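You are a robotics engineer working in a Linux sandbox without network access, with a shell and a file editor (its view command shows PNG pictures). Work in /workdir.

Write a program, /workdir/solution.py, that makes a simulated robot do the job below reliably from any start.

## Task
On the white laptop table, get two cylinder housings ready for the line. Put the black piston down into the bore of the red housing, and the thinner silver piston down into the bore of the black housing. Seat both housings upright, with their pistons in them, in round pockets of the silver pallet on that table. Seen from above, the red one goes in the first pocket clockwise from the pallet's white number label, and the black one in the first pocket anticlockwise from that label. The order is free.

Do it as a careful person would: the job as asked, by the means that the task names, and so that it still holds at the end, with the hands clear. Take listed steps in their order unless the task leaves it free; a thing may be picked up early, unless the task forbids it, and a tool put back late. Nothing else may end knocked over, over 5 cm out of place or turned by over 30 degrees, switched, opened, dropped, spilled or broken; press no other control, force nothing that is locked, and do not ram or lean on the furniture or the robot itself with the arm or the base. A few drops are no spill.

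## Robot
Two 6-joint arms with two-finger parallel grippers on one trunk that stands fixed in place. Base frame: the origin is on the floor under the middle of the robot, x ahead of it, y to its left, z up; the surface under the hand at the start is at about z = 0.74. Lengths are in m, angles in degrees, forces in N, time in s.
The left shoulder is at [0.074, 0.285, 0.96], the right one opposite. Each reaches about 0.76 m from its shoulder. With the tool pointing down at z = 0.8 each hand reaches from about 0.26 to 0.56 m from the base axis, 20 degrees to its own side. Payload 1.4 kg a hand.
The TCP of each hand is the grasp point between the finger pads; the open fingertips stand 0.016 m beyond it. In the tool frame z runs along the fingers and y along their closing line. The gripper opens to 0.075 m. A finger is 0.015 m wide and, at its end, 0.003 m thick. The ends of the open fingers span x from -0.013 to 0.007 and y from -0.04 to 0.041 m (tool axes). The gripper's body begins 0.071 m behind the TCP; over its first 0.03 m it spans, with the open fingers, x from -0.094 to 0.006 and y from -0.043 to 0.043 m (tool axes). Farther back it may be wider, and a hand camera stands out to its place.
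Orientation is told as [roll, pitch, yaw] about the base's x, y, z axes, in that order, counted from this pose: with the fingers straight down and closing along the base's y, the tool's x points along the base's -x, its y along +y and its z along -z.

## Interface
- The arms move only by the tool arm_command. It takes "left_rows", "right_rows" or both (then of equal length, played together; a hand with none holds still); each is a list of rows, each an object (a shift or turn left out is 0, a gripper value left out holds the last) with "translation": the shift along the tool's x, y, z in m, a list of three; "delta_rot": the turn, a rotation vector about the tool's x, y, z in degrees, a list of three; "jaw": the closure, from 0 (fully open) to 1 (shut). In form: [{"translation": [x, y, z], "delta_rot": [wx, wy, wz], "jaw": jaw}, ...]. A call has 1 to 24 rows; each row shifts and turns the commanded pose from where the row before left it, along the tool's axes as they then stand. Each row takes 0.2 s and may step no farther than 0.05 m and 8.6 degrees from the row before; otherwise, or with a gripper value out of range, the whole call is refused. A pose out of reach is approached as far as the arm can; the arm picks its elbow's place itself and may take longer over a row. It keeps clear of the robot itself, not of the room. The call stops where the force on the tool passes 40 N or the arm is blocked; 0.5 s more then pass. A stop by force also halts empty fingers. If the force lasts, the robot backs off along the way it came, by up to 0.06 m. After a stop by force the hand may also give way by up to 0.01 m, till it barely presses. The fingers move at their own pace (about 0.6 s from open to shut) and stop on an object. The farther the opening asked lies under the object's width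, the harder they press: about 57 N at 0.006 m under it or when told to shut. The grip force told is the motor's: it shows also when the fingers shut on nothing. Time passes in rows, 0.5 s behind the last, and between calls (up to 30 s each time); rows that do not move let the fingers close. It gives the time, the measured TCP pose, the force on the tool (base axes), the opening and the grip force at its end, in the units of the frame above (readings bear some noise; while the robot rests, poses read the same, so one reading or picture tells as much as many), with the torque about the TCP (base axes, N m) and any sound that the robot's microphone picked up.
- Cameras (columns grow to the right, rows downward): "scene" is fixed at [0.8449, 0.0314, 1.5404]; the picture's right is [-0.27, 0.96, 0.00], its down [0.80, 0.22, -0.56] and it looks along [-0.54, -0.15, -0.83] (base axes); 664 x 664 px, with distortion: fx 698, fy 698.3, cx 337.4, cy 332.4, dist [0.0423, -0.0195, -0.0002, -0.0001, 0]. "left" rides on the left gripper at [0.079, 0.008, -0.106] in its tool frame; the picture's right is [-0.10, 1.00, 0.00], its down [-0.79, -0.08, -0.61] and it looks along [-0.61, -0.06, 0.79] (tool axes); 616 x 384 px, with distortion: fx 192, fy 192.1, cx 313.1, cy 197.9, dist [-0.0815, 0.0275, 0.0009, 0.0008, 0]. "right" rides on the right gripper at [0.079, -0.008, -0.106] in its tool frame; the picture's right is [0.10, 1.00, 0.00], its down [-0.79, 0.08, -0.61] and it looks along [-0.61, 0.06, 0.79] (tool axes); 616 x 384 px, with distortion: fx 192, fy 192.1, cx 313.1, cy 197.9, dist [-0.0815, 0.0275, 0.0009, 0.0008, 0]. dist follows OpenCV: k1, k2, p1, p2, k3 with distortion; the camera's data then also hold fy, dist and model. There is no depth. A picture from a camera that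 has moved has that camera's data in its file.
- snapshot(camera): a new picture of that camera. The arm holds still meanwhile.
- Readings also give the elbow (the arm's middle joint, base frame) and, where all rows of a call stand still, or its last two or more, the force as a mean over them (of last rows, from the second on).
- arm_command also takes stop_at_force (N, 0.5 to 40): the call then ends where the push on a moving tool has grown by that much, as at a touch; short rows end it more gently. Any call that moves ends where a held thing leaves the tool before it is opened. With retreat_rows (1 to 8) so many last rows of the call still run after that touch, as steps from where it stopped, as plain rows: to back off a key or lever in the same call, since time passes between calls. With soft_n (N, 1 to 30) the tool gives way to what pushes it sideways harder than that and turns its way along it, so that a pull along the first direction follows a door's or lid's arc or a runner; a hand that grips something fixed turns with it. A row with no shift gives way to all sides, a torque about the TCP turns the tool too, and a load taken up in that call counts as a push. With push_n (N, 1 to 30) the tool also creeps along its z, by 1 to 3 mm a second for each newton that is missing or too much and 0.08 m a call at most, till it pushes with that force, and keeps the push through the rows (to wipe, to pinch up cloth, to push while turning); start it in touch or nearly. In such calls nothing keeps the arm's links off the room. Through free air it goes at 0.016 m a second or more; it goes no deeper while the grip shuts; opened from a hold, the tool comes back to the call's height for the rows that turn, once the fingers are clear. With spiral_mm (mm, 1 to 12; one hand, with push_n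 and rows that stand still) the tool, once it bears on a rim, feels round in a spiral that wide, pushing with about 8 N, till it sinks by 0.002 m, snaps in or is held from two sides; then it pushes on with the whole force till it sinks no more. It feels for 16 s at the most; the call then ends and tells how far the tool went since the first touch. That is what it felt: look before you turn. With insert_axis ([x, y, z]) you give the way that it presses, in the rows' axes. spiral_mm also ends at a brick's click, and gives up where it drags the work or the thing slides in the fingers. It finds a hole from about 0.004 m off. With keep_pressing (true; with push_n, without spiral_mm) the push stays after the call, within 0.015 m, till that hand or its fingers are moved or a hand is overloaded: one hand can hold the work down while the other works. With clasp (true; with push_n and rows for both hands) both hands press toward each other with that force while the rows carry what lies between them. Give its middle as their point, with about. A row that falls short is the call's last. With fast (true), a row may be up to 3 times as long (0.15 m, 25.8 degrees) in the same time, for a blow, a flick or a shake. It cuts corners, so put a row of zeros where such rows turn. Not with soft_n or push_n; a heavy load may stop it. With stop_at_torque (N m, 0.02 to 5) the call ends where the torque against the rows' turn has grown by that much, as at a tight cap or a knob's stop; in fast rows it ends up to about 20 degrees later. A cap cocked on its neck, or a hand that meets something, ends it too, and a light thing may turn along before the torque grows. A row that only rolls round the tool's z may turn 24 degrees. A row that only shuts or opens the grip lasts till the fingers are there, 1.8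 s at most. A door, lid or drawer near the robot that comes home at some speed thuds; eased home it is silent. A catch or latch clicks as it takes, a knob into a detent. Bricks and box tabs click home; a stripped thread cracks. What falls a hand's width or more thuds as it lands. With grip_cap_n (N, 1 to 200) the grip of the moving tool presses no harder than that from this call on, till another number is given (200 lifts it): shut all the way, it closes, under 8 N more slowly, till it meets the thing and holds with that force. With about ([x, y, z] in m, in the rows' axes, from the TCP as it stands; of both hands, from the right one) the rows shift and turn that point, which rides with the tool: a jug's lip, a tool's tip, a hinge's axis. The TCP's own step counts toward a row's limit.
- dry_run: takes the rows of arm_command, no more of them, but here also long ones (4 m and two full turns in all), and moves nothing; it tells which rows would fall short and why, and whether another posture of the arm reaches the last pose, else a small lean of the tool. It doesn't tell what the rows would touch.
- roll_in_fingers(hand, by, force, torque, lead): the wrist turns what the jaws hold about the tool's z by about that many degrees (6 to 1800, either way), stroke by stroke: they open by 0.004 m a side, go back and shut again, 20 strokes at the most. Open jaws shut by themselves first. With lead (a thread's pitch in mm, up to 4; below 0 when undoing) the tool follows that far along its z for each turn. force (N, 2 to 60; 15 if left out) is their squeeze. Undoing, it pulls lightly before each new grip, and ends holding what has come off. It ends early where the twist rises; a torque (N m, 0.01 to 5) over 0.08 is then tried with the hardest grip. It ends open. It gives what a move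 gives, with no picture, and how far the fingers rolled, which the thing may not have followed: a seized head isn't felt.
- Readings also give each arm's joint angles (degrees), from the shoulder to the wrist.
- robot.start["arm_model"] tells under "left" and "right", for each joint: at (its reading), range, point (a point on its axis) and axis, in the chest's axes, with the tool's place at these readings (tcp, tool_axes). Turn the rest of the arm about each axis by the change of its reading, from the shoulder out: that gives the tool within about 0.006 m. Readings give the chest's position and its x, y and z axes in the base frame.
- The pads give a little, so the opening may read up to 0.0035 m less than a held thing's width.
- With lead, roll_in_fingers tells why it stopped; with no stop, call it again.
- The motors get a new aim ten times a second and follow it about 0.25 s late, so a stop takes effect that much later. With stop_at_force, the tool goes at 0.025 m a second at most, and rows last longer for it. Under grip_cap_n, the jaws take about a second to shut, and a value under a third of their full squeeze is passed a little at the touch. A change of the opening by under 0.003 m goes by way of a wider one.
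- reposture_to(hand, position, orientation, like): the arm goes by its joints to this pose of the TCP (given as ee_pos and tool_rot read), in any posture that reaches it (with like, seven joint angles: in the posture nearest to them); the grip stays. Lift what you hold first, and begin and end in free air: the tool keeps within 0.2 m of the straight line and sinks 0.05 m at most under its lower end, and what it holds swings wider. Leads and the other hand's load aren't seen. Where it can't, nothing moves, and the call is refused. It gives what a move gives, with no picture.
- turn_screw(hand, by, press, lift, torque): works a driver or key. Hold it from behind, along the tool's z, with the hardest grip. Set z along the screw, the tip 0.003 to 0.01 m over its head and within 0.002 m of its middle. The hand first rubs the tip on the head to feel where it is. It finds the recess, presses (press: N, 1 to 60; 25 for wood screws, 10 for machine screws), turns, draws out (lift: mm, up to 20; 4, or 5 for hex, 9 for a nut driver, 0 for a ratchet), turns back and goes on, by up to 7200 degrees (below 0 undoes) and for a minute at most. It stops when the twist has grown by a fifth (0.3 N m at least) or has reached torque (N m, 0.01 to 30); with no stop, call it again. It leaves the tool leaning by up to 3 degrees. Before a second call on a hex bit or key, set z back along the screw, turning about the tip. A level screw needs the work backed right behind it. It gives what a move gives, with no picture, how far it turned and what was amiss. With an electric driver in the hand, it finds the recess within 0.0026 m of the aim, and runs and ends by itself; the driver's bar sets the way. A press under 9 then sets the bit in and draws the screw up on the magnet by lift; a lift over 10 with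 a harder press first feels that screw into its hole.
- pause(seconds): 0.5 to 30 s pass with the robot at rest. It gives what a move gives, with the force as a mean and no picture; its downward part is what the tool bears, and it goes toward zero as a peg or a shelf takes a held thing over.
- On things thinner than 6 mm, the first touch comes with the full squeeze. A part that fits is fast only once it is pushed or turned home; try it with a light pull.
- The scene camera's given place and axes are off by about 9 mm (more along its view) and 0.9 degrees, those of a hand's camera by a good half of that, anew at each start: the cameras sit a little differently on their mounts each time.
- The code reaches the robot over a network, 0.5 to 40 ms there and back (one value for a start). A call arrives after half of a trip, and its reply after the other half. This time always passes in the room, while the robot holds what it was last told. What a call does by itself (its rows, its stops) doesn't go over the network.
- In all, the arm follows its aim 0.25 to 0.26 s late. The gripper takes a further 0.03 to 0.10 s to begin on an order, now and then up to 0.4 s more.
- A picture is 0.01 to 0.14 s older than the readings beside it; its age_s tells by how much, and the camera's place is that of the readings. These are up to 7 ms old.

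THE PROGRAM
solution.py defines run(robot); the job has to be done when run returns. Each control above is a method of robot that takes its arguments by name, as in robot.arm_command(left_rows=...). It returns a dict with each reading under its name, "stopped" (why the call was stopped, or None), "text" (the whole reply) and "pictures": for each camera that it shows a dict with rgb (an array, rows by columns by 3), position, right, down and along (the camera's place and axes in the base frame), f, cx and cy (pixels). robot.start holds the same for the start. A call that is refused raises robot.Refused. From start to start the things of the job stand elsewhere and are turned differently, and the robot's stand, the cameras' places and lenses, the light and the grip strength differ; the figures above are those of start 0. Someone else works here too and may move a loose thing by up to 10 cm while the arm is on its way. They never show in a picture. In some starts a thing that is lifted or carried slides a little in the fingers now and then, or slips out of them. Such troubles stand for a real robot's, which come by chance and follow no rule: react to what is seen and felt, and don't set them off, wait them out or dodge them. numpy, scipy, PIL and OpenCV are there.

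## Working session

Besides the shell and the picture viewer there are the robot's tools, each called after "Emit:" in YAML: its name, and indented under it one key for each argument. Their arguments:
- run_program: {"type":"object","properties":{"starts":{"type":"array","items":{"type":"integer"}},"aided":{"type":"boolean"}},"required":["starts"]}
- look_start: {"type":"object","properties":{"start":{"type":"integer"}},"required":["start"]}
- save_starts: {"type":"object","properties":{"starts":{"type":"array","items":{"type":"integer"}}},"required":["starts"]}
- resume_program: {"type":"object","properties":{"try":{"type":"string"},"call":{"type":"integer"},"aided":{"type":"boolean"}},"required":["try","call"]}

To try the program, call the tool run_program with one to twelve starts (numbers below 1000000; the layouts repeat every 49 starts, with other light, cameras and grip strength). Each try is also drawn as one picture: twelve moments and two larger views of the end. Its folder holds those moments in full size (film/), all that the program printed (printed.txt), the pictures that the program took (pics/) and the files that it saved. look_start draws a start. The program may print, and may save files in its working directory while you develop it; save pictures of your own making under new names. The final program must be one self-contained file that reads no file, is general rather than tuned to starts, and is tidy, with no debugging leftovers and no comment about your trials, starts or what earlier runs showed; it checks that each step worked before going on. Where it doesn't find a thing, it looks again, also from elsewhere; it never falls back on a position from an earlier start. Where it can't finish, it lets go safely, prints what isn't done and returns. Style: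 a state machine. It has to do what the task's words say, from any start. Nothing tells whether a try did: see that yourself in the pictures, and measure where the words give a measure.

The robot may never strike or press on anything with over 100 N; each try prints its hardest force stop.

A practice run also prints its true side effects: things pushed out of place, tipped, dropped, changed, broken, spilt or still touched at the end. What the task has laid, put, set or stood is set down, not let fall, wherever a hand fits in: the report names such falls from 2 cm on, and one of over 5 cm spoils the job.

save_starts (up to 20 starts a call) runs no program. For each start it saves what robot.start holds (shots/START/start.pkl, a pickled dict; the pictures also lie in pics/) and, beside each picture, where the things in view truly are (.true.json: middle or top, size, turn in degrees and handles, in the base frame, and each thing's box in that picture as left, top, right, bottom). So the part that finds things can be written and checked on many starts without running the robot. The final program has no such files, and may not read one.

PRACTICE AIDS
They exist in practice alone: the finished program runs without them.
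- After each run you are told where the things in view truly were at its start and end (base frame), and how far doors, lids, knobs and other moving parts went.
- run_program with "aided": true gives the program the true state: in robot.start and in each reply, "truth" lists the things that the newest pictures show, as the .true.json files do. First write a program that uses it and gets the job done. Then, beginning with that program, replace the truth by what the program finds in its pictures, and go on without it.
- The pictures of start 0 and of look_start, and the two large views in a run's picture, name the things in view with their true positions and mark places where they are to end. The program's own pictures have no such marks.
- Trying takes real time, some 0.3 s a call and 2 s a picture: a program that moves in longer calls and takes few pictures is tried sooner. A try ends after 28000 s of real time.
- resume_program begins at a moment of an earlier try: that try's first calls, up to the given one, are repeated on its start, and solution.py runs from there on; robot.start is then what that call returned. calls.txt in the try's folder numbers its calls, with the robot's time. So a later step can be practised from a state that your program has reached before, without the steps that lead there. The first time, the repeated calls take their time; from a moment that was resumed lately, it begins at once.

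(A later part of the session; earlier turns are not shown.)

```bash
cd /workdir/dev; sed -n 330,640p src/70_job.py
```

```text
        self.go_to_see(middle, 0.18, lean * DEG, side=lying * along)
        view = self.arm.look()
        if not self.observer.part(view, part, SEEK[FAR], anew=True):
            return self.missed()
        self.observer.neighbours(view, part)
        self.observer.laptop(view)
        self.examined[part] = self.arm
        return self.choose

    def approach(self):
        """Bring the open fingers round the part, looking at it again from each stop."""
        arm, part, parts = self.arm, self.part, self.world.parts
        planned = parts[part]
        arm.set_opening(OPENING[part.kind])
        self.go(arm.posture(self.grasp.tool(part, planned, FAR)))
        for stop, half in SEEK.items():
            if stop != FAR:
                self.way_out = [self.grasp.tool(part, parts[part], earlier) for earlier in reversed(range(stop))]
                arm.move(self.grasp.tool(part, parts[part], stop))
            view = arm.look()
            seen = self.observer.part(view, part, half, stop == FAR, PLACE if self.well_known else HEIGHT)
            if seen is False and stop == FAR and not self.well_known:
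                return self.missed()
            trusted = self.well_known and self.visits["examine", part] >= 3
            if not (seen or trusted or (seen is None and stop != FAR)):
                return self.failed()
            if stop == FAR:
                self.observer.neighbours(view, part)
                if not self.planner.still_suits(self.grasp, part, planned):
                    self.examined.pop(part, None)
                    return self.choose
                arm.home_in(self.grasp.tool(part, parts[part], FAR), (4 if self.well_known else 8) * MM)
        tool = self.grasp.tool(part, parts[part])
        farther = 0 if seen else 4 * MM             # a hidden part is better met too deep than by its edge
        arm.home_in(shifted(tool, farther * tool[:3, 2] * [1, 1, 0]), 2.5 * MM)
        return self.grip

    def grip(self):
        """Close the fingers, on a piston gently at first; their opening tells whether they have the part."""
        arm, part = self.arm, self.part
        self.examined.pop(part, None)
        self.world.handled.add(part)
        if part.kind == "piston":
            arm.set_opening(part.grip_width - 2.3 * MM)
        by_its_edge = arm.width < part.grip_width - 1.3 * MM        # squeezed so, it would shoot out
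        if not by_its_edge:
            arm.set_opening(0)
        if by_its_edge or not self.has_part():
            arm.set_opening(OPENING[part.kind])
            return self.failed()
        self.hold = squared_up(part, inverse(arm.tool) @ self.world.parts.pop(part))
        self.outlooks[part], self.tried_at = 0, None
        return self.lift

    def lift(self):
        self.withdraw()
        self.hold = self.observer.hold(self.arm.look(), self.part, self.hold)
        return self.carry

    def carry(self):
        """Take the part to just over its place, if it can be slid in as it is held."""
        if not self.has_part():
            return self.recover
        self.step = self.planner.onward(self.part, self.hold, self.detour)
        if not isinstance(self.step, Slide):
            return self.put_aside
        self.go(self.arm.posture(self.slide_tool(SLIDES[self.part.kind][0] + HOVER)))
        return self.align

    def align(self):
        """Come down to the start of the slide, looking at the held part and at its hole in the same pictures."""
        arm, part, first = self.arm, self.part, SLIDES[self.part.kind][0]
        for step in (first + HOVER, first):
            before = self.slide_tool(step)
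            arm.home_in(before, 4 * MM)
            if not self.has_part():
                return self.recover
            view = arm.look()
            self.hold = self.observer.hold(view, part, self.hold)
            if not self.observer.pallet(view, self.held):
                return self.leave(self.find_pallet)
            if self.tried_at is not None and length(self.world.pallet[:3, 3] - self.tried_at) > 6 * MM:
                return self.leave(self.put_aside)       # held as it is, the part pushes the pallet along
            if part.kind == "piston" and not self.observer.housing(view, self.world.housing_for[part], self.held):
                self.world.placed.discard(self.world.housing_for[part])
                return self.leave(self.put_aside)
            change = twist_between(before, self.slide_tool(step))
            if length(change[:3]) > 10 * MM or length(change[3:]) > 7 * DEG:
                return self.leave(self.carry)
        arm.home_in(self.slide_tool(first), 3 * MM)
        arm.nudge(self.hold[:3, 3], self.planner.entry(part), heading(self.step.plane + 90 * DEG))
        return self.land

    def land(self):
        """Lower the tilted part till it bears on the near rim of its hole."""
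        least, most, highest = LANDED[self.part.kind]
        for deeper in (0, 3 * MM, 6 * MM):
            ahead, above = self.press([SLIDES[self.part.kind][1] - [0, deeper, 0]], 0.1)
            if above < highest:
                return self.slide if least < ahead < most or above < highest - 3.5 * MM else self.leave(self.align)
        return self.leave(self.align)

    def slide(self):
        """Slide the part into its hole and set it straight; a piston must then have sunk into the bore."""
        part = self.part
        *_, middle, far_wall, home = SLIDES[part.kind]
        inside = IN_BORE + np.clip(self.progress[1], -3 * MM, 0)
        for farther in np.outer([0, 4 * MM, 8 * MM], X):
            ahead, above = self.press([far_wall + farther] if farther.any() else [middle, far_wall], 0.06)
            if above < inside or ahead > AT_FAR_WALL[np.sign(self.step.tilt)]:
                break
        _, at_home = self.press([home + farther], 0.2)
        sunk = min(above, at_home) < inside and at_home < inside + 1.5 * MM
        if not self.has_part():
            return self.recover
        if part.kind == "piston" and not sunk:
            self.tried_at = self.world.pallet[:3, 3]
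            return self.leave(self.align if self.visits["slide", part] % 3 else self.put_aside)
        return self.release

    def release(self):
        """Let go of the part in its hole and lift the hand off it."""
        arm, opening = self.arm, RELEASE[self.part.kind]
        arm.set_opening(opening)
        self.note_placed()
        for _ in range(3):
            if self.part.kind == "piston" and arm.width < opening - 0.3 * MM:
                arm.set_opening(arm.width - MM)     # the fingertips are in the bore and would lift the housing
                arm.rise(6 * MM)
                arm.set_opening(opening)
        arm.rise(35 * MM)
        return self.inspect

    def inspect(self):
        """Look at the part's pocket: the housing must be down in it, and the piston down in the housing."""
        world, part = self.world, self.part
        housing = world.housing_for.get(part, part)
        seating, piston_down, sights = 0, part == housing, []
        for lean, side in INSPECTIONS:
            self.go_to_see(carry(world.seat(housing), 0.5 * housing.height * Z), 0.15, lean * DEG, side=side * DEG)
            view = self.arm.look()
            if not self.observer.pallet(view):
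                return self.find_pallet
            score, elsewhere = self.observer.seating(view, housing)
            seating += score
            facing = right_way_up(view, housing, world.seat(housing))
            if part == housing and score > 0 and facing is not None and facing[2, 2] < 0:
                seating, elsewhere = -1, facing
            if seating > 0.25 and self.observer.housing(view, housing):
                piston_down = piston_down or self.observer.piston_seated(view, part)
                if piston_down:
                    self.confirmed |= {part, housing}
                    return self.choose
                sights.append((view, world.seat(part)))
            if seating < -0.7:
                break
        astray = part if seating > 0.25 else housing
        print(f"the {astray} is not seated")
        world.placed.discard(astray)
        if astray != part:
            world.parts.pop(part, None)
        if astray == housing and elsewhere is not None:
            world.parts[housing] = elsewhere
            return self.choose
        self.part = astray
        self.lodged = lodged(part, sights) if astray != housing and len(sights) > 2 else None
        return self.search if self.lodged is None or self.visits["straighten", part] > 3 else self.straighten

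    def straighten(self):
        """Pinch the end of a piston that is stuck aslant in its bore, and bring it over the middle."""
        arm, part, world = self.arm, self.part, self.world
        pinch = self.planner.pinch(part, shifted(world.seat(part), self.lodged))
        if pinch.cost == np.inf:
            return self.search
        arm.set_opening(OPENING[part.kind])
        self.go(arm.posture(pinch.tool(part, shifted(world.seat(part), self.lodged), FAR)))
        for stop in (NEAR, AT_PART):
            if not self.observer.pallet(arm.look()):
                return self.find_pallet
            arm.move(pinch.tool(part, shifted(world.seat(part), self.lodged), stop), 0.2, stop == NEAR)
        arm.set_opening(0)
        if self.has_part():
            arm.move(shifted(arm.tool, -self.lodged * [1, 1, 0]), 0.1, in_air=False)
        return self.release

    def put_aside(self):
        """Set the held part down on the table, where it can be gripped anew."""
        arm, part = self.arm, self.part
        down = self.planner.set_down(part, self.hold)
        if down is None:
            raise Interrupted("no room on the table")
        tool = down.pose @ inverse(self.hold)
        self.go(arm.posture(shifted(tool, 40 * MM * Z)))
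        arm.move(shifted(tool, 20 * MM * Z))
        arm.move(shifted(tool, -5 * MM * Z), 0.12, in_air=False)
        axis = Z if tilt_of(down.pose) < 45 * DEG else down.pose[:3, 2]
        arm.set_opening(OPENING[part.kind])
        self.note_loose(part.resting(part.middle(down.pose), axis, TABLE_Z))
        arm.rise(35 * MM)
        return self.choose

    def tip_lid(self):
        """For a part that the laptop's lid shields or may hide: have the lid tipped forward, if it can be put back."""
        self.change_to_nearer(self.world.screen_at(0.12))
        part, tipped = self.part, copy.copy(self.world)
        self.lid_goal = home = self.lid_home or self.world.laptop.angle
        for goal in LID_TIPS:
            if self.planner.stroke(home, goal) and self.planner.stroke(goal, home):
                self.lid_goal, tipped.laptop = goal, Laptop(goal)
                if part not in self.examined or Planner(self.arm, tipped).grasp(part, 0, False).cost < RISKY_GRASP:
                    break
        if part in self.examined:
            self.tipped_for.add(part)
        self.outlooks[part] = 0
        self.world.failed_grips.clear()
        self.examined.clear()
        return self.choose

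    def sight_lid(self):
        """Look at the laptop's screen, to learn whether the lid stands as is wished."""
        self.change_to_nearer(self.world.screen_at(0.12))
        self.lid_swung = False
        for along, lean in ((0.12, 50), (0.06, 40), (0.18, 45)):
            self.go_to_see(self.world.screen_at(along), 0.26, lean * DEG)
            if self.observer.lid(self.arm.look()):
                self.lid_home = self.lid_home or self.world.laptop.angle
                break
        return self.swing_lid if self.lid_home and self.lid_to_swing else self.choose

    def swing_lid(self):
        """Put the open fingers astride an edge of the laptop's lid and swing it, as far as the arm's readings say."""
        arm, cell, start, goal = self.arm, self.world.cell, self.world.laptop.angle, self.lid_goal
        stroke, way = self.planner.stroke(start, goal), np.sign(goal - start)
        if stroke is None:
            return self.choose
        aim = start - way * LID_PLAY
        arm.set_opening(FULL_OPEN)
        self.go(arm.posture(stroke.tool(cell, aim, STAND_OFFS[FAR])))
        try:
            arm.move(stroke.tool(cell, aim))
            for _ in range(4):
                missing = goal - stroke.angle(cell, arm.tool)
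                if way * missing < DEG:
                    break
                aims = np.linspace(aim, aim + missing, int(abs(missing) / (3 * DEG)) + 2)
                arm.travel([arm.posture(stroke.tool(cell, aim)) for aim in aims[1:]], 0.2, in_air=False)
                aim = aims[-1]
        finally:
            reached = start + way * max(way * (stroke.angle(cell, arm.tool) - start), 0)
            self.world.laptop, self.lid_swung = Laptop(reached), True
            self.way_out = [stroke.tool(cell, reached - way * LID_PLAY, clear) for clear in (0, STAND_OFFS[FAR])]
        arm.move(self.way_out.pop(0), 0.4, in_air=False)
        self.withdraw()
        return self.sight_lid

    def recover(self):
        """After a move that ended early: see whether the part is still held, draw back and keep farther off things."""
        arm, part = self.arm, self.part
        if self.world.cell is None:
            return self.survey
        with contextlib.suppress(Interrupted):
            arm.anchor()
        if self.hold is not None and not self.has_part():
            print(f"the {part} has slipped out")
            place = part.middle(arm.tool @ self.hold)
            if length((place - self.world.seat(part)[:3, 3])[:2]) < 20 * MM:
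                self.note_placed()
            else:
                self.note_loose(part.resting(place, Z, self.world.floor_at(place) or TABLE_Z))
            self.back_off()
            return self.inspect if part in self.world.placed else self.search
        if self.hold is None and self.way_out and part in JOB:
            arm.set_opening(max(OPENING[part.kind], arm.width))
        self.margin = min(self.margin + 5 * MM, 35 * MM)
        self.back_off()
        return self.choose if self.hold is None else self.carry

    def give_up(self):
        """Leave the part, on the table if it is in the hand, and go on with the others."""
        if self.world.pallet is None or self.part in self.given_up | {None}:
            return None
        self.given_up.add(self.part)
        self.visits.clear()
        return self.choose if self.hold is None else self.put_aside

    def finish(self):
        """Let go of what is still held, draw the arm back and say what is not done."""
        for action in [self.put_aside] * (self.hold is not None) + [self.park] * (self.world.cell is not None):
            try:
                action()
            except TROUBLES as reason:
                print(f"{action.__name__}: {reason}")
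        for part in JOB:
            if part not in self.world.placed:
                print(f"Not done: the {part} is not in its place.")
        if self.lid_home and abs(self.world.laptop.angle - self.lid_home) > LID_TOLERANCE:
            print("Not done: the laptop's lid is not back as it was.")
        if self.world.placed.issuperset(JOB):
            print("Done: both housings are in their pockets, each with its piston.")


def parked(arm):
    return PARKED * [np.sign(arm.shoulder[1]), 1, 1, 1, 1, 1]


def run(robot):
    Job(robot).run()
```

```bash
cd /workdir/dev; cat src/60_plan.py; cat src/10_kinematics.py
```

```text
# ---------------------------------------------------------------- planning
# A hold is the pose of a held part in the tool frame. The pads keep the part's axis in their plane, so a
# hold has one angle, its lean: how far the fingers lean from the vertical when the part is upright.

OPENING = {"housing": 56 * MM, "piston": 24 * MM}
RELEASE = {"housing": 56 * MM, "piston": 12 * MM}                   # wider, fingers in a bore would grip it from inside
FINGERTIP_Z = 16 * MM
FAR, NEAR, AT_PART = range(3)                                       # the stops on the way to a grasp
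STAND_OFFS = np.array([60, 28, 0]) * MM

# Spheres (x, y, z, radius in mm) that fill a finger, with y counted outward from its pad, and the hand.
FINGER_SPHERES = np.array(
    [(x, size, z, size) for xs, z, size in (((-1, 5), 14.5, 1.7), ((-7, -1, 4.5), 8, 2.3), ((-16, -6, 4), 0, 2.8),
                                            ((-25, -11, 3), -11, 4), ((-35, -16, 2), -24, 5.5), ((-49, -24, 0), -39, 8),
                                            ((-84, -62, -32, -2), -57, 11)) for x in xs]) * MM
HAND_SPHERES = np.array(
    [(x, y, -77, 11) for x in (-83, -63, -43, -23, -3) for y in (-33, -11, 11, 33) if abs(y) > 20 or abs(x + 43) > 30]
    + [(x, y, z, 3) for x in (-91, 4) for y in (-40, 40) for z in (-73, -84)]
    + [(-44, 0, z, 31) for z in (-105, -130)] + [(-80, 0, -96, 17)] + [(x, 0, -124, 7) for x in range(0, 75, 15)]) * MM
CAMERA_SPHERE = np.array([0, 0, -18, 19]) * MM

# A part goes into its hole tilted: it lands short of the hole and slides toward its low edge till that edge
# finds the far wall. Each step gives its foot's place ahead of and above the pocket's floor or the bore's mouth,
# and the share of the tilt. From the landing on they aim beyond what the part can reach, so the soft arm presses.
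SLIDES = {"housing": np.array([(-7, 14, 1), (-7, 1, 1), (0, -1, 1), (7, -2, 1), (3, -5, 0)]) * [MM, MM, 1],
          "piston": np.array([(-6, 10, 1), (-6, -3, 1), (1, -6, 1), (4, -10, 1), (0.5, -10, 0.35)]) * [MM, MM, 1]}
SLIDE_TILTS = {"housing": {8: 0, -8: 8}, "piston": {20: 0, 12: 0.3, 28: 0.3, -14: 7}}         # degrees: cost
SKEWS = {"housing": np.radians([0, 8]), "piston": np.radians([0, 8, 16, 25, 35, 45])}
CLEAR_OF_DISC = np.radians([-80, 125])                              # at other leans the pads meet a piston's disc first
DETOUR_COST = 6.0
# The ranges of a bent grasp: the tool's azimuth, lean and roll; where the pads meet the part, across and from their
# tips; the slant of the first draw back; and the shift and the turn of the second.
BENT_GRASP = np.r_[np.radians([(-200, 200), (0, 75), (-200, 200)]), np.array([(-7, 3), (3, 6)]) * MM,
                   np.radians([(-80, 80)]), np.array([(-70, 70), (-70, 70), (0, 70)]) * MM, np.radians([(-25, 25)] * 3)]
HARD_GRASP, RISKY_GRASP, HOPELESS_GRASP = 6.0, 12.0, 60.0           # costs
# The open fingers straddle an edge of the laptop's lid. The far pad draws it forward and the near fingertip pushes
# it back: for each way, the point of the tool that touches, and the point of the lid if that were at its corner.
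LID_TOUCHES = {-1: np.array([(0, 37.5, -14), (-9, 245, 7)]) * MM, 1: np.array([(0, -37.5, 16), (-25, 228, -5)]) * MM}
LID_PLAY = 4 * DEG                                                  # how far short of the lid the fingers come and go


def skew_cost(part, skew):
    return (skew / (12 * DEG if part.kind == "piston" else 9 * DEG)) ** 2


def lean_of(axes_in_tool):
    return np.arctan2(-axes_in_tool[..., 0], -axes_in_tool[..., 2])


def hold_with(origin, lean):
    return frame(origin, tool_axes(0, lean, 0).T)


def squared_up(part, hold):
    """The hold as the closed pads make it: centred between them, with the part's axis in their plane."""
    turned = hold_with(np.zeros(3), lean_of(hold[:3, 2]))
    return shifted(turned, carry(hold, part.grip_point) * [1, 0, 1] - carry(turned, part.grip_point))


def finger_height(hold):
    """How far the fingertips stay above the foot of a held part."""
    return carry(inverse(hold), Fingers.corners)[:, 2].min()


def load_spheres(part, hold):
    """Spheres that fill a held part, in the tool frame."""
    size = 4 * MM
    around = (part.radius - size) * heading(np.arange(8) * 45 * DEG)
    levels = (size,) if part.kind == "piston" else (size, part.height - size)
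    points = np.vstack([around + z * Z for z in levels])
    return np.c_[carry(hold, points), np.full(len(points), size)]


@dataclass
class Grasp:
    cost: float
    stops: np.ndarray           # poses of the tool on the way in, counted from the part's grip point

    @property
    def axes(self):
        return self.stops[..., AT_PART, :3, :3]

    def tool(self, part, pose, stop=AT_PART):
        return shifted(self.stops[..., stop, :, :], carry(pose, part.grip_point))


@dataclass
class Slide:
    cost: float
    spin: float                 # bearing of the hand
    plane: float                # bearing of the plane in which the arm bends
    tilt: float

    def tool(self, hold, target, step):
        ahead, up, share = step
        origin = target + np.asarray(np.sign(self.tilt) * ahead)[..., None] * heading(self.plane) + up * Z
        axes = turns(Z, self.plane) @ turns(Y, share * self.tilt) @ turns(Z, self.spin - self.plane)
        return frame(origin, axes) @ inverse(hold)

    def progress(self, foot, target):
        """How far a part's foot is ahead of and above the target."""
        return np.sign(self.tilt) * (foot - target) @ heading(self.plane), (foot - target)[2]


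@dataclass
class SetDown:
    cost: float
    pose: np.ndarray            # of the part as it touches the table


@dataclass
class Stroke:
    axes: np.ndarray            # of the tool in the cell's frame, while the lid is upright
    on_tool: np.ndarray
    on_lid: np.ndarray

    def tool(self, cell, angle, clear=0.0):
        """The tool's pose for an angle of the lid, with which it turns a little; `clear` draws it back."""
        axes = turns(X, 0.3 * (angle - 90 * DEG)) @ self.axes
        touch = carry(Laptop(angle).lid, self.on_lid)
        return cell @ frame(touch - np.einsum("...ij,...j", axes, self.on_tool + clear * Z), axes)

    def angle(self, cell, tool):
        """The angle of the lid if the finger bears on it."""
        touch = carry(inverse(cell) @ tool, self.on_tool) - Laptop.hinge
        return bearing(touch[1:]) - bearing(self.on_lid[1:])


class Planner:
    """Chooses poses and ways for one arm that keep clear of all that the world holds."""

    def __init__(self, arm, world):
        self.arm, self.world = arm, world

    def strain(self, postures, opening, margins, without=(), load=np.zeros((0, 4)), near_lid=False):
        """Cost of postures for coming near things and joint limits; infinite where they touch or are out of reach.

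        `margins` are the gaps wished for at the fingers with their load, and at the rest of the arm.
        """
        costs = joint_strain(postures - self.arm.offsets[:6])
        for stop in self.arm.stopped_at:
            costs += 4 * np.nan_to_num(np.exp(-0.5 * (length(postures - stop) / (8 * DEG)) ** 2))
        valid = np.isfinite(costs)
        links = link_frames(self.arm.base, postures[valid])
        fingers = [(FINGER_SPHERES + [0, opening / 2, 0, 0]) * [1, side, 1, 1] for side in (-1, 1)]
        camera = np.r_[carry(self.arm.mount, CAMERA_SPHERE[:3]), CAMERA_SPHERE[3]]
        forearm = [(x, 0, FOREARM[2], 0.048) for x in np.linspace(0, FOREARM[0], 5)]
        wrist = [(0, 0, 0, 0.046)] + [(WRIST_LINK, 0, z, 0.036) for z in (0, 0.03, 0.058)]
        groups = [(links[-1], np.vstack([*fingers, load]), margins[0]),
                  (links[-1], np.vstack([HAND_SPHERES, camera]), margins[1]),
                  (links[2], np.array(forearm), margins[1]), (links[3], np.array(wrist), margins[1])]
        zones = [self.world.station_zone()] + [self.world.lid_zone(self.world.laptop)] * (not near_lid)
        solids = [TABLE, *self.world.obstacles(without), *zones]
        lack = np.zeros((len(solids), valid.sum()))
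        for (origins, axes), spheres, wished in groups:
            middle = spheres[:, :3].mean(0)
            size = (length(spheres[:, :3] - middle) + spheres[:, 3]).max()
            for solid, worst in zip(solids, lack):
                near = solid.distance(origins + axes @ middle) < size + wished
                gaps = solid.distance(origins[near, None] + spheres[:, :3] @ axes[near].swapaxes(1, 2)) - spheres[:, 3]
                worst[near] = np.maximum(worst[near], 1 - gaps.min(1) / wished)
        costs[valid] += np.sum(3 * lack ** 2 + 30 * (lack - 0.7).clip(0) + 1000 * (lack - 1).clip(0), 0)
        return costs

    def close_strain(self, tools, opening, most=25, **options):
        """The strain of tool poses for work close to things, with a preference for a straight wrist."""
        postures = solve_joints(self.arm.base, tools)
        costs = self.strain(postures, opening, (8 * MM, 20 * MM), **options)
        costs += np.nan_to_num(0.5 * postures[..., WRIST_YAW] ** 2 + 0.15 * postures[..., ROLL] ** 2)
        return np.where(costs < most, costs, np.inf)

    def way(self, goal, margin, load):
        """Postures from here to a goal, or None. Where the direct way is narrow, the arm is lifted at the shoulder."""
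        start, best = self.arm.joints, None
        strain = functools.partial(self.strain, opening=self.arm.width, margins=(margin, margin + 10 * MM), load=load)
        at_start, at_goal = strain(np.array([start, goal]))
        least = 1.2 * max(50, at_start, np.nan_to_num(at_goal, posinf=0))
        for lift in np.outer([0, 20, 40, 60], np.eye(6)[SHOULDER]) * DEG:
            corners = [start, start - lift, goal - lift, goal] if lift.any() else [start, goal]
            postures, worst = self.way_through(corners, strain)
            if worst < least:
                best, least = postures, worst - 3
            if least < 8:
                break
        return best

    def way_through(self, corners, strain):
        """The straight way in joint angles through postures, raised or drawn in where need be; and its worst strain."""
        arm = self.arm
        stretches = [arm.rows_to(start, end, 0.55) for start, end in zip(corners, corners[1:])]
        line = np.vstack([corners[0], *stretches, corners[-1]])
        rises = np.array([0, 10, 20, 32, 46, 62, 80, 100, 125, 155, 190, 230]) * MM
        pulls = np.array([0, 20, 45, 80, 125]) * MM
        shifts = rises[:, None, None] * Z - pulls[:, None] * heading(line[:, SWING])[:, None, None]
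        tools = shifted(tool_pose(arm.base, line)[:, None, None], shifts)
        postures = solve_joints(arm.base, tools)
        postures[:, 0, 0] = line
        costs = strain(postures)
        costs[[0, -1], 0, 0] = 0
        nodes, edges = np.arange(costs.size).reshape(costs.shape), []
        for step in itertools.product((0, 1), (-1, 0, 1), (-1, 0, 1)):
            here, there = (tuple(slice(max(sign * d, 0), n + min(sign * d, 0)) for d, n in zip(step, costs.shape))
                           for sign in (-1, 1))
            distance = length(tools[there][..., :3, 3] - tools[here][..., :3, 3]) + 0.01
            weight = distance * (1 + costs[here] + costs[there])
            edges.append(np.stack([weight, nodes[here], nodes[there]]).reshape(3, -1))
        weights, starts, ends = np.hstack(edges)[:, np.isfinite(np.hstack(edges)[0])]
        graph = sparse.csr_matrix((weights, (starts.astype(int), ends.astype(int))), (costs.size,) * 2)
        before, route = dijkstra(graph, indices=0, return_predecessors=True)[1], [nodes[-1, 0, 0]]
        while route[-1] > 0:
            route.append(before[route[-1]])
        if route[-1] < 0:
            return None, np.inf
        return list(postures.reshape(-1, 6)[route[-2::-1]]), costs.flat[route].max()

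    def viewpoint(self, target, distance, lean, roll, side, margin, load):
        """A posture from which the hand's camera sees a place from about this distance, or None.

        `side` is how far the hand is wished to point aside from the line from the shoulder to the place.
        """
        arm = self.arm
        rolls = [0] if len(load) else span(60 * DEG, 30 * DEG)
        aside, leans, rolled, farther = grid(span(90 * DEG, 15 * DEG), np.arange(-20, 51, 5) * DEG, rolls,
                                             [1, 1.2, 1.5, 1.9]).T
        axes = tool_axes(bearing(target - arm.base) + aside, leans, roll + rolled)
        sights = (axes @ unit(np.array([-0.33, 0, 1]))) * distance * farther[:, None]
        postures = solve_joints(arm.base, frame(target - sights - axes @ arm.mount[:3, 3], axes))
        costs = self.strain(postures, arm.width, (margin, margin), load=load)
        costs += (aside - side) ** 2 + 3 * (leans - lean) ** 2 + 3 * rolled ** 2 + 2 * (farther - 1)
        costs += 12 * screened(self.world.obstacles(), target - sights, target)
        return postures[costs.argmin()] if costs.min() < 16 else None

    def slide(self, part, hold):
        """The best way to slide a part that is held so into its place, or None."""
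        target = self.entry(part)
        aside, tilts = grid(span(100 * DEG, 10 * DEG), list(SLIDE_TILTS[part.kind])).T
        spins = bearing(target - self.arm.base) + aside
        upright = solve_joints(self.arm.base, frame(target, turns(Z, spins)) @ inverse(hold), straightest=0)
        planes = np.nan_to_num(upright[:, SWING])
        slides, steps = Slide(0, spins, planes, tilts * DEG), SLIDES[part.kind]
        sunk = steps[-1] * [0, part.kind == "piston", 1]
        without = [part, self.world.housing_for.get(part)]
        costs = np.max([self.close_strain(slides.tool(hold, target, step), OPENING[part.kind], without=without)
                        for step in (steps[0] + [0, 0.02, 0], steps[0], steps[0] + [0.015, -0.009, 0], sunk)], 0)
        lean = lean_of(hold[:3, 2]) - tilts * DEG
        costs += [SLIDE_TILTS[part.kind][tilt] for tilt in tilts] + 2 * (lean - 15 * DEG) ** 2 + 0.5 * aside ** 2
        costs += (min(lean_of(hold[:3, 2]) / DEG + 8, 0) / 6) ** 2      # the camera would look along the part's axis
        best = costs.argmin()
        return Slide(costs[best], spins[best], planes[best], tilts[best] * DEG) if np.isfinite(costs[best]) else None

    def entry(self, part):
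        """The place from which the steps of a part's slide are counted."""
        seat = self.world.seat(part)[:3, 3]
        return seat if part.kind == "housing" else seat + (RED_HOUSING.height - BORE_FLOOR) * Z

    def free_spots(self, part):
        """A few places on the table, well within reach, where a part can be set down and taken again."""
        spots = carry(self.world.cell, grid(np.arange(0.06, 0.35, 0.02), np.arange(-0.06, 0.39, 0.02), [0.005]))
        gaps = np.min([solid.distance(spots) for solid in self.world.obstacles([part])], 0) - part.radius
        costs = 30 * (0.05 - gaps).clip(0) + 6 * np.abs(length((spots - self.arm.base)[:, :2]) - 0.41)
        chosen = []
        for spot in spots[np.argsort(costs)][np.sort(costs) < 1.5]:
            if all(length(spot - other) > 0.07 for other in chosen):
                chosen.append(spot)
        return chosen[:4]

    def set_down(self, part, hold):
        """The best way to put a held part on the table: so that it comes to stand upright, or else on its side."""
        lying = part.lying_tilt
        options = [(tilt * DEG, (tilt / 20) ** 2) for tilt in range(-30, 31, 10)]
        options += [(-lying, DETOUR_COST), (lying, DETOUR_COST)]
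        poses, costs = [], []
        for rank, spot in enumerate(self.free_spots(part)):
            for (tilt, cost), aside in itertools.product(options, span(150 * DEG, 30 * DEG)):
                axes = turn((bearing(spot - self.arm.base) + aside) * Z) @ turn(tilt * Y)
                poses.append(frame(part.resting(spot, axes[:, 2], TABLE_Z)[:3, 3], axes))
                costs.append(cost + 0.1 * rank + (abs(tilt) == lying) * abs(np.cos(aside)))
        if not poses:
            return None
        tools = np.array(poses) @ inverse(hold)
        costs += np.max([self.close_strain(shifted(tools, up * Z), OPENING[part.kind], without=[part])
                         for up in (0, 0.04)], 0)
        return SetDown(costs.min(), poses[costs.argmin()]) if np.isfinite(costs.min()) else None

    def stroke(self, start, goal):
        """The best way to swing the laptop's lid from one angle to another, by its top or else its side; or None."""
        way = np.sign(goal - start)
        on_tool, (side, top, face) = LID_TOUCHES[way]
        spots = np.r_[grid(np.arange(-330, -20, 20) * MM, [top], [face]),
                      grid([side], np.arange(125, 180, 15) * MM, [face])]
        numbers, leans, rolls = grid(range(len(spots)), np.arange(15, 46, 3) * DEG, [-1, 1]).T
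        on_lid = spots[numbers.astype(int)]
        lower = top - on_lid[:, 1]
        strokes = Stroke(turns(Y, 85 * DEG * (lower > 0)) @ tool_axes(-90 * DEG, leans, rolls * 90 * DEG),
                         on_tool + np.outer(rolls - 1, on_tool * Y), on_lid)
        tools = [strokes.tool(self.world.cell, angle, clear)
                 for angle in np.linspace(start - way * LID_PLAY, goal, 5) for clear in (0, STAND_OFFS[FAR])]
        costs = self.close_strain(np.array(tools), FULL_OPEN, without=[Screen], near_lid=True).max(0)
        best = np.argmin(costs + 10 * leans ** 2 + 20 * (lower > 0) + 150 * lower)
        if np.isfinite(costs[best]):
            return Stroke(strokes.axes[best], strokes.on_tool[best], strokes.on_lid[best])
        return None

    def blindness(self, tools, place, opening):
        """For each pose of the tool, the share of a small thing at a place that the hand's camera would not see."""
        in_tool = (ball(place, 8 * MM) - tools[:, None, :3, 3]) @ tools[:, :3, :3]
        behind_things = screened(self.world.obstacles(), (tools @ self.arm.mount)[:, :3, 3], place)
        return np.maximum(behind_things, 1 - self.arm.would_show(in_tool, opening).mean(-1))

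    def brushing(self, part, motions):
        """For each motion of a part from where it rests, the cost of how much nearer that brings it to other things."""
        foot = carry(self.world.parts[part], 0.5 * part.cylinders[0][2] * Z)
        moved = motions[..., :3, :3] @ foot + motions[..., :3, 3]
        near = [solid for solid in self.world.obstacles([part]) if solid.distance(foot) < 0.15]
        nearer = [min(solid.distance(foot), part.radius + 4 * MM) - solid.distance(moved) for solid in [TABLE, *near]]
        return 3 * (np.max(nearer, 0).clip(0) / (4 * MM)) ** 2

    def grasp_costs(self, part, grasps, most=25):
        """What each of an array of grasps costs at the part, on the way in and out, for a poor view and if skew."""
        pose, opening = self.world.parts[part], OPENING[part.kind]
        strain = functools.partial(self.close_strain, most=most, without=[part], near_lid=True)
        costs = strain(grasps.tool(part, pose), opening)
        if part.kind == "piston":
            costs[np.digitize(lean_of(pose[:3, 2] @ grasps.axes), CLEAR_OF_DISC) != 1] = np.inf
        left = np.isfinite(costs)
        if left.any():
            far, near, at_part = (grasps.tool(part, pose, stop)[left] for stop in (FAR, NEAR, AT_PART))
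            way_in = np.array([between(at_part, near, 0.5), *(between(near, far, third / 3) for third in range(3))])
            costs[left] = (np.maximum(costs[left], strain(at_part, part.grip_width))
                           + 0.7 * strain(way_in, opening).max(0) + 0.3 * strain(far, opening, near_lid=False)
                           + self.brushing(part, np.r_[way_in, far[None]] @ np.linalg.inv(at_part)).max(0)
                           + 1.5 * self.blindness(near, part.middle(pose), opening)
                           + 12 * self.blindness(far, part.middle(pose), opening))
        for failed in self.world.failed_grips[part]:
            costs += 1.5 * np.exp(4 * (np.sum(grasps.axes * failed, (1, 2)) - 3))
        return costs + skew_cost(part, np.arcsin(grasps.axes[:, :, 1] @ pose[:3, 2]))

    def grasps(self, part, skew):
        """For each lean at which a part can be taken, the best straight grasp whose closing line is so skew to it."""
        pose, found = self.world.parts[part], {}
        aside, leans, skews = grid(span(175 * DEG, 7 * DEG), span(145 * DEG, 5 * DEG), sorted({-skew, skew})).T
        spins = bearing(pose[:3, 3] - self.arm.base) + aside
        axes = upright_to(pose[:3, 2]) @ turns(Z, spins) @ turns(X, skews) @ tool_axes(0, leans, 0)
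        downward = axes[:, 2, 2] < -0.45
        axes, leans = axes[downward, None], leans[downward]
        for (bite, shallow), slant in itertools.product(((6 * MM, 0), (3 * MM, 1.5)), (0, 3)):
            away = unit(Z - slant * axes[..., 2] - axes[..., 1] * axes[..., 2:, 1])
            stops = frame(STAND_OFFS[:, None] * away - axes[..., 2] * (FINGERTIP_Z - bite), axes)
            costs = self.grasp_costs(part, Grasp(0, stops)) + shallow + 0.07 * slant
            for index in np.flatnonzero(np.isfinite(costs)):
                if leans[index] not in found or costs[index] < found[leans[index]].cost:
                    found[leans[index]] = Grasp(costs[index], stops[index])
        return sorted(found.values(), key=lambda grasp: grasp.cost)

    def bent_grasps(self, part, choices):
        """The grasps and bent ways in that rows of choices, within BENT_GRASP, stand for; each with its cost."""
        azimuth, lean, roll, off_middle, bite, slant = choices[:, :6].T
        axes = tool_axes(azimuth, lean, roll)
        at_part = frame(-off_middle[:, None] * axes[..., 0] - (FINGERTIP_Z - bite)[:, None] * axes[..., 2], axes)
        near = shifted(at_part, -STAND_OFFS[NEAR] * (axes @ turns(Y, slant))[..., 2])
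        grasps = Grasp(0, np.stack([twisted(near, choices[:, 6:]), near, at_part], 1))
        costs = self.grasp_costs(part, grasps, np.inf)
        costs += 0.5 * (6 * MM - bite) / MM + (off_middle / (4 * MM)) ** 2 + np.sum(choices[:, 9:] ** 2, 1) / 0.3
        return replace(grasps, cost=costs)

    def bent_grasp(self, part, seed):
        """A grasp for a narrow place, found by scattering tries ever more closely round the best ones so far."""
        random, (low, high) = np.random.default_rng(seed), BENT_GRASP.T
        choices = random.uniform(low, high, (40000, len(low)))
        for spread in np.geomspace(0.15, 0.01, 30):
            grasps = self.bent_grasps(part, choices)
            order = np.argsort(grasps.cost)[:25]
            steps = random.normal(0, spread, (500, len(low))) * (high - low) * (random.random((500, len(low))) < 0.35)
            choices = np.r_[choices[order], (random.choice(choices[order], 500) + steps).clip(low, high)]
        return Grasp(grasps.cost[order[0]], grasps.stops[order[0]])

    def pinch(self, part, pose):
        """The best grasp of the very end of a piston that is in its bore; of infinite cost if none will do."""
        aside, leans = grid(span(90 * DEG, 15 * DEG), np.arange(0, 51, 5) * DEG).T
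        axes = tool_axes(bearing(pose[:3, 3] - self.arm.base) + aside, leans, 0)[:, None]
        stops = frame(STAND_OFFS[:, None] * Z - axes @ [2 * MM, 0, FINGERTIP_Z - MM], axes)
        tools = np.array([Grasp(0, stops).tool(part, pose, stop) for stop in (FAR, AT_PART)])
        costs = self.close_strain(tools, OPENING[part.kind], without=[part, self.world.housing_for[part]]).max(0)
        best = np.argmin(costs + 3 * leans)
        return Grasp(costs[best], stops[best])

    def onward(self, part, hold, detour):
        """The better of sliding a held part into its place and setting it down for a new grip, or None."""
        slide = self.slide(part, hold)
        if slide and slide.cost < detour:
            return slide
        down = self.set_down(part, hold)
        steps = [slide, down and replace(down, cost=down.cost + detour)]
        return min(filter(None, steps), key=lambda step: step.cost, default=None)

    def with_onward(self, part, grasp, detour):
        """The grasp with the cost of the best putting down that it allows added to its own."""
        pose = self.world.parts[part]
        step = self.onward(part, squared_up(part, inverse(grasp.tool(part, pose)) @ pose), detour)
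        return replace(grasp, cost=grasp.cost + (step.cost if step else np.inf))

    def grasp(self, part, detour, bent_too):
        """The grasp that is best together with the putting down that it allows; of infinite cost if none will do."""
        best, by_cost = Grasp(np.inf, None), operator.attrgetter("cost")
        for skew in SKEWS[part.kind]:
            for grasp in self.grasps(part, skew) if skew_cost(part, skew) + 1 < best.cost else []:
                if grasp.cost < best.cost:
                    best = min(best, self.with_onward(part, grasp, detour), key=by_cost)
        if bent_too and best.cost > HARD_GRASP + detour:
            grasp = min((self.bent_grasp(part, seed) for seed in range(3)), key=by_cost)
            if grasp.cost < HOPELESS_GRASP:
                best = min(best, self.with_onward(part, grasp, detour), key=by_cost)
        return best

    def still_suits(self, grasp, part, planned):
        """Whether a grasp that was planned for one pose of a part will do for the pose that it has now."""
        pose = self.world.parts[part]
        if length(pose[:3, 3] - planned[:3, 3]) > 20 * MM or angle_between(pose[:3, 2], planned[:3, 2]) > 6 * DEG:
            return False
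        return self.grasp_costs(part, replace(grasp, stops=grasp.stops[None]), np.inf)[0] < grasp.cost + 3
# ---------------------------------------------------------------- kinematics
# Joints are counted as on the right arm: swing, shoulder, elbow, wrist pitch, wrist yaw, roll.

SHOULDER_OUT, SHOULDER_Z = 0.02, 0.96
UPPER_ARM = 0.264
FOREARM = np.array([0.245, 0.0, 0.06])
WRIST_LINK = 0.074
TCP_FROM_WRIST = np.array([0.044, 0.0, 0.1663])
TOOL_AT_HOME = turn(90 * DEG * Y)
TOOL_DOWN = np.diag([-1.0, 1.0, -1.0])
JOINT_LOW = np.array([-140, -85, 28, -86, -80, -116]) * DEG
JOINT_HIGH = np.array([140, 115, 170, 86, 80, 116]) * DEG
# The last stretch before each limit, and the cost of using it up. A straight elbow is weak along the arm.
JOINT_ZONE = np.array([15, 15, 32, 18, 15, 15]) * DEG
JOINT_COST = np.array([3, 3, 6, 3, 3, 2])


def turns(axis, angles):
    """Rotation matrices about a coordinate axis, for any array of angles."""
    skew = np.cross(np.eye(3), axis)
    angles = np.asarray(angles)[..., None, None]
    return np.eye(3) + np.sin(angles) * skew + (1 - np.cos(angles)) * (skew @ skew)


def link_frames(base, joints):
    """(origin, axes) of the six joints and of the tool; joints may be an array of postures."""
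    swing, shoulder, elbow, pitch, yaw, roll = np.moveaxis(joints, -1, 0)
    steps = [(np.zeros(3), Z, swing), (SHOULDER_OUT * X, Y, shoulder), (UPPER_ARM * Z, Y, elbow - 90 * DEG),
             (FOREARM, Y, pitch), (WRIST_LINK * X, -Z, yaw), (np.zeros(3), X, roll)]
    origin, axes, links = base, np.eye(3), []
    for offset, axis, angle in steps:
        origin = origin + axes @ offset
        axes = axes @ turns(axis, angle)
        links.append((origin, axes))
    axes = axes @ TOOL_AT_HOME
    return links + [(origin + axes @ TCP_FROM_WRIST, axes)]


def tool_pose(base, joints):
    return frame(*link_frames(base, joints)[-1])


def jacobian(base, joints, point):
    """Shift and turn of a point that rides with the tool, per unit turn of each joint."""
    links = link_frames(base, joints)
    axes = [rotation @ axis for (_, rotation), axis in zip(links, (Z, Y, Y, Y, -Z, X))]
    return np.array([np.r_[np.cross(axis, point - origin), axis] for (origin, _), axis in zip(links, axes)]).T


def solve_joints(base, poses, straightest=None):
    """Elbow-up joint angles for a tool pose or an array of them.

    Where the arm is too short they are nan, unless the elbow's `straightest` angle is given: then it stretches so far.
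    """
    rotation = poses[..., :3, :3]
    wrist = poses[..., :3, 3] - rotation @ TCP_FROM_WRIST - base
    swing = np.arctan2(wrist[..., 1], wrist[..., 0])
    rest = turns(Z, -swing) @ rotation @ TOOL_AT_HOME.T
    slope = np.arctan2(-rest[..., 2, 0], rest[..., 0, 0])
    yaw = -np.arcsin(np.clip(rest[..., 1, 0], -1, 1))
    roll = np.arctan2(-rest[..., 1, 2], rest[..., 1, 1])
    out = length(wrist[..., :2]) - SHOULDER_OUT - WRIST_LINK * np.cos(slope)
    up = wrist[..., 2] + WRIST_LINK * np.sin(slope)
    forearm, crook = length(FOREARM), np.arctan2(FOREARM[2], FOREARM[0])
    cosine = (out ** 2 + up ** 2 - UPPER_ARM ** 2 - forearm ** 2) / (2 * UPPER_ARM * forearm)
    bend = np.arccos(np.clip(cosine, -1, 1))
    bend = np.where(np.abs(cosine) <= 1, bend, np.nan) if straightest is None else np.maximum(bend, straightest - crook)
    shoulder = np.arctan2(out, up) - np.arctan2(forearm * np.sin(bend), UPPER_ARM + forearm * np.cos(bend))
    elbow = bend + crook
    return np.stack([swing, shoulder, elbow, slope - shoulder - elbow + 90 * DEG, yaw, roll], -1)


def joint_strain(joints):
    """Cost of a posture for coming near the joints' limits; infinite where it is out of reach."""
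    room = np.nan_to_num(np.minimum(joints - JOINT_LOW, JOINT_HIGH - joints), nan=-1.0)
    return np.where(room.min(-1) > 0, (1 - room / JOINT_ZONE).clip(0) ** 2 @ JOINT_COST, np.inf)


def tool_axes(azimuth, lean, roll):
    """Tool pointing down, rolled about its fingers, then leant so that they point toward `azimuth`."""
    return turns(Z, azimuth) @ turns(Y, -np.asarray(lean)) @ TOOL_DOWN @ turns(Z, roll)
```

```bash
cd /workdir/dev; ls ../runs | tail -12; cat cmds.py; cat dbg.py | head -150; grep -n "" ../runs/057_start332/log.txt | cut -c1-220 | sed -n 1,5p; wc -l ../runs/057_start332/log.txt
```

```text
054_start330
054_start331
054_start332
054_start333
054_start334
054_start335
055_start136
056_start136
057_start0
057_start332
057_start514
057_start8
import sys,pickle
run,a,b=sys.argv[1],float(sys.argv[2]),float(sys.argv[3])
for e in pickle.load(open(f'/workdir/runs/{run}/log.pkl','rb')):
    if e['k']=='cmd' and a<=e['t']<=b: print(e['call'],e['state'],e['rows'],e['t'],e['f'],e['pos'],e['w'])
# ---- debugging tail
import pickle, time
np.set_printoptions(precision=1, suppress=True, linewidth=200)
LOG, TEXT, CUR = [], open('log.txt', 'w'), dict(t=0, truth=None, job=None, state='')
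def say(*a): print(*a, file=TEXT, flush=True)
import builtins
def print(*a, **k):
    builtins.print(*a, **k)
    if 'file' not in k: builtins.print('    PRINT', *a, file=TEXT, flush=True)
def truth_of(p):
    ts = CUR['truth'] or []
    get = lambda n: [t for t in ts if t['name'].startswith(n)]
    c = get({'black housing': 'small-bore housing', 'black piston': 'large piston', 'silver piston': 'small piston'}.get(str(p), 'large-bore housing'))
    k = get('fourth pocket' if p in (RED_HOUSING, BLACK_PISTON) else 'second pocket')
    if not c or not k: return ''
    t = min(c, key=lambda t: length(np.subtract(t['centre'], k[0]['top'])))
    return f"TRUE {(np.subtract(t['centre'], k[0]['top']) / MM).round()} t{t['tilt']}"
def keep(view, kind, **more):
    J = CUR['job']
    LOG.append(dict(k='look', n=sum(e['k'] == 'look' for e in LOG), kind=kind, state=CUR['state'], part=str(J.part), rgb=view.rgb.astype(np.uint8), t=CUR['t'],
                    view={k: x for k, x in vars(view).items() if k not in ('rgb', 'light', 'smoothed')}, parts={str(p): x for p, x in J.world.parts.items()},
                    laptop=J.world.laptop.angle, pallet=J.world.pallet, cell=J.world.cell, hold=J.hold, truth=CUR['truth'], placed=[str(p) for p in J.world.placed], **more))
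    say('    look', LOG[-1]['n'], kind)
class Spy:
    def __init__(s, robot): s.r = robot; s.start = robot.start; s.Refused = robot.Refused; s.calls = 0
    def __getattr__(s, name):
        def call(**k):
            r = getattr(s.r, name)(**k); s.calls += 1
            CUR['t'] = r.get('time_s', CUR['t']); CUR['truth'] = r.get('truth', CUR['truth']); CUR['reply'] = r
            if name == 'reposture_to' and CUR['state'] != 'survey': say('    anchored', r['stopped'])
            if name == 'arm_command':
                side = 'left' if 'left_rows' in k else 'right'
                LOG.append(dict(k='cmd', call=s.calls, state=CUR['state'], rows=len(k[side + '_rows']), t=CUR['t'], f=r[side + '_contact_force'], pos=r[side + '_ee_pos'], w=r[side + '_width']))
                if r['stopped'] or 'out of reach' in r['text'] or 'sound' in r['text']: say('    STOP/SOUND', r['stopped'], [l for l in r['text'].split('\n') if 'reach' in l or 'sound' in l], r[side + '_contact_force'])
            return r
        return call
def wrap(cls, name, after=None, before=None):
    f = getattr(cls, name)
    def g(self, *a, **k):
        b = before and before(self, *a, **k)
        r = f(self, *a, **k)
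        if after: after(r, b, self, *a, **k)
        return r
    g.__name__ = name; setattr(cls, name, g)
wrap(Arm, 'look', lambda v, b, A: keep(v, A.side, read=A.read, width=A.width, mount=A.mount, offsets=A.offsets, tool=A.tool, doubt=A.doubt.copy(), shoulder=A.shoulder))
wrap(Job, 'scene_view', lambda v, b, J: keep(v, 'scene'))
def state_before(J, name):
    if name == 'land': say(f'    finger height {finger_height(J.hold)/MM:.1f}')
    CUR['state'] = name; say(f"{CUR['t']:6.1f} c{J.robot.calls} {name} {J.part} {J.arm.side[0]} w{J.arm.width/MM:.1f} q{(J.arm.read/DEG).round()} cpu{time.process_time():.0f}")
    if name == 'approach':
        T = J.grasp.tool(J.part, J.world.parts[J.part]); ax = J.world.parts[J.part][:3, 2]
        say(f'    grasp cost {J.grasp.cost:.1f} lean {lean_of(ax@T[:3,:3])/DEG:.0f} skew {np.arcsin(ax@T[:3,1])/DEG:.0f} far {(J.grasp.stops[0]-J.grasp.stops[2])[:3,3]/MM} at {J.world.parts[J.part][:3,3]/MM} tilt {tilt_of(J.world.parts[J.part])/DEG:.0f}')
    if name == 'grip': say('    grasp error (tool)', (J.arm.tool[:3, 3] - J.grasp.tool(J.part, J.world.parts[J.part])[:3, 3]) @ J.arm.tool[:3, :3] / MM)
    if name == 'land': say(f'    slide cost {J.step.cost:.1f} tilt {J.step.tilt/DEG:.0f} off', off(J), 'droop', J.arm.droop / DEG)
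def off(J):
    u = heading(J.step.plane); return np.array([u, np.cross(Z, u), Z]) @ ((J.arm.tool @ J.hold)[:3, 3] - J.planner.entry(J.part)) / MM
for n in 'survey choose calibrate find_pallet search examine approach grip lift carry align land slide release inspect straighten put_aside tip_lid sight_lid swing_lid recover give_up finish'.split():
    wrap(Job, n, before=functools.partial(state_before, name=n))
wrap(Job, 'press', lambda r, b, J, *a: say('    pressed to', off(J), CUR['reply'][J.arm.side + '_contact_force']))
def travelled(r, b, A, postures, pace, frozen=(), in_air=True):
    e = length((tool_pose(A.base, postures[-1]) - A.tool)[:3, 3]) / MM
    LOG.append(dict(k='travel', state=CUR['state'], in_air=in_air, short=e, res=postures[-1] - A.joints, q=A.read, droop=A.droop))
    if in_air and e > 8: say(f'    short by {e:.0f}', (postures[-1] - A.joints) / DEG)
wrap(Arm, 'travel', travelled)
wrap(Arm, 'set_opening', lambda r, b, A, o, *a: o < 0.007 and say(f"    shut {a} w {A.width/MM:.1f} F {CUR['reply'][A.side + '_grip_force']} dt {CUR['t'] - b:.1f}"), lambda *a: CUR['t'])
wrap(Arm, 'nudge', None, lambda A, *a: say('    before nudge', off(CUR['job'])))
wrap(Arm, 'find_mount', lambda r, b, A, v: say('    mount', r, A.mount[:3, 3] / MM))
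wrap(Arm, 'correct', lambda r, b, A, v, fit, truth, known, noise: say(f'    correct sup {fit.support:.2f} ev {fit.evidence:.0f} dev', (twist_between(fit.pose, truth) * np.r_[[1e3] * 3, [57.3] * 3])[known], 'offs', A.offsets * np.r_[[57.3] * 6, 1e3, 1e3]))
wrap(Observer, 'pallet', lambda r, b, O, *a: say('    pallet', r, 'moved', (twist_between(b, O.world.pallet) * np.r_[[1e3] * 3, [57.3] * 3])[[0, 1, 5]]), lambda O, *a: O.world.pallet)
wrap(Observer, 'part', lambda r, b, O, v, p, *a, **k: say('    part', r, 'moved', (O.world.parts[p][:3, 3] - b[:3, 3]) / MM, f'tilt {tilt_of(O.world.parts[p])/DEG:.0f}'), lambda O, v, p, *a, **k: O.world.parts[p])
wrap(Observer, 'hold', lambda r, b, O, v, p, h: say('    hold', r[:3, 3] / MM, f'lean {lean_of(r[:3,2])/DEG:.1f} change', (r[:3, 3] - h[:3, 3]) / MM, f'{(lean_of(r[:3,2])-lean_of(h[:3,2]))/DEG:.1f}', 'KEPT' if r is h else '', f'est {((O.arm.tool@r@frame(.5*p.height*Z))[:3,3]-O.world.seat(O.world.housing_for.get(p,p))[:3,3])/MM} t{tilt_of(O.arm.tool@r)/DEG:.0f}' if CUR['state'] == 'align' else '', truth_of(p) if CUR['state'] == 'align' else ''))
wrap(Observer, 'seating', lambda r, b, O, v, p: say(f'    seating {r[0]:.2f}', truth_of(p)))
wrap(Observer, 'housing', lambda r, b, O, v, p, *a: say('    housing', r, (O.world.parts[p][:3, 3] - O.world.seat(p)[:3, 3]) / MM, f'tilt {tilt_of(O.world.parts[p])/DEG:.1f}'))
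wrap(Observer, 'piston_seated', lambda r, b, O, v, p: say('    piston', r, CUR['shift'], truth_of(p)))
def spy_fn(name, after):
    f = globals()[name]
    def g(*a, **k):
        r = f(*a, **k); after(r, *a, **k); return r
    globals()[name] = g
spy_fn('best_shift', lambda r, v, sh, g, s: isinstance(sh, RodEnd) and CUR.update(shift=((r[0][:3, 3] - g[:3, 3]) / MM, round(float(r[1]), 1))))
spy_fn('fit_part', lambda r, v, p, g, *a, **k: CUR['state'] not in ('survey', 'search') and say(f'      fit {p} x{len(g)}', r and f'merit {r.merit:.2f} sup {r.support:.2f} seen {r.seen:.2f} ev {r.evidence:.0f} z {r.pose[2,3]/MM:.1f} tilt {tilt_of(r.pose)/DEG:.1f}'))
spy_fn('search_part', lambda r, v, p, c, h, fl, *a: r and r.merit > .5 and say(f'      search {p} floor {fl:.3f} merit {r.merit:.2f} sup {r.support:.2f}', r.pose[:3, 3] / MM, round(tilt_of(r.pose) / DEG)))
wrap(Observer, 'laptop', lambda r, b, O, v: say('    laptop moved', (twist_between(b, O.world.cell) * np.r_[[1e3] * 3, [57.3] * 3])[[0, 1, 5]]), lambda O, v: O.world.cell)
spy_fn('discover', lambda r, v, W, p, *a: say('    discover', p, r, r and W.parts[p][:3, 3] / MM, r and round(tilt_of(W.parts[p]) / DEG)))
spy_fn('search_pallet', lambda r, *a: say(f'    search_pallet {r.support:.2f}', r.pose[:3, 3] / MM, round(bearing(r.pose[:3, 0]) / DEG)))
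spy_fn('lodged', lambda r, p, s: say('    lodged', r is not None and r / MM, truth_of(p)))
def true_lid():
    return [(t['name'], t.get('now'), t.get('centre'), t.get('yaw')) for t in CUR['truth'] or [] if t['name'].startswith('laptop') and 'key' not in t['name']]
wrap(Observer, 'lid', lambda r, b, O, v: say('    lid', r, round(O.world.laptop.angle / DEG, 1), 'cell moved', (twist_between(b, O.world.cell) * np.r_[[1e3] * 3, [57.3] * 3])[[0, 1, 5]], true_lid()[:1]), lambda O, v: O.world.cell)
wrap(Stroke, 'angle', lambda r, b, S, c, t: say(f'    stroke angle {r/DEG:.1f}', CUR['reply'][CUR['job'].arm.side + '_contact_force'], 'off', (carry(inverse(c @ Laptop(r).lid) @ t, S.on_tool) - S.on_lid) / MM))
def run(robot):
    J = CUR['job'] = Job(Spy(robot))
    try: J.run()
    except Exception:
        import traceback; say(traceback.format_exc()); raise
    finally: pickle.dump(LOG, open('log.pkl', 'wb'))
1:   0.0 c0 survey None r w75.1 q[51. 31. 74. 74. -1. 51.] cpu0
2:    look 0 scene
3:    search_pallet 0.81 [448.8  25.2 776. ] -140
4:      search red housing floor 0.740 merit 1.02 sup 0.86 [643.7 285.6 733.1] 2
5:    discover red housing True [645.  288.6 740. ] 0
654 ../runs/057_start332/log.txt
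```

```bash
cd /workdir/dev; grep -n "silver piston" ../runs/057_start332/log.txt | head -3; awk '/choose black piston/{f=1} f' ../runs/057_start332/log.txt | grep -v "^      " | cut -c1-200 | awk '/silver piston/{g=1} g' | sed -n 1,130p
```

```text
12:      search silver piston floor 0.740 merit 0.69 sup 0.35 [506.8 359.4 740.2] 2
13:    discover silver piston False False False
14:      search silver piston floor 0.740 merit 0.69 sup 0.35 [506.8 359.4 740.2] 2
    PRINT Not done: the silver piston is not in its place.
```

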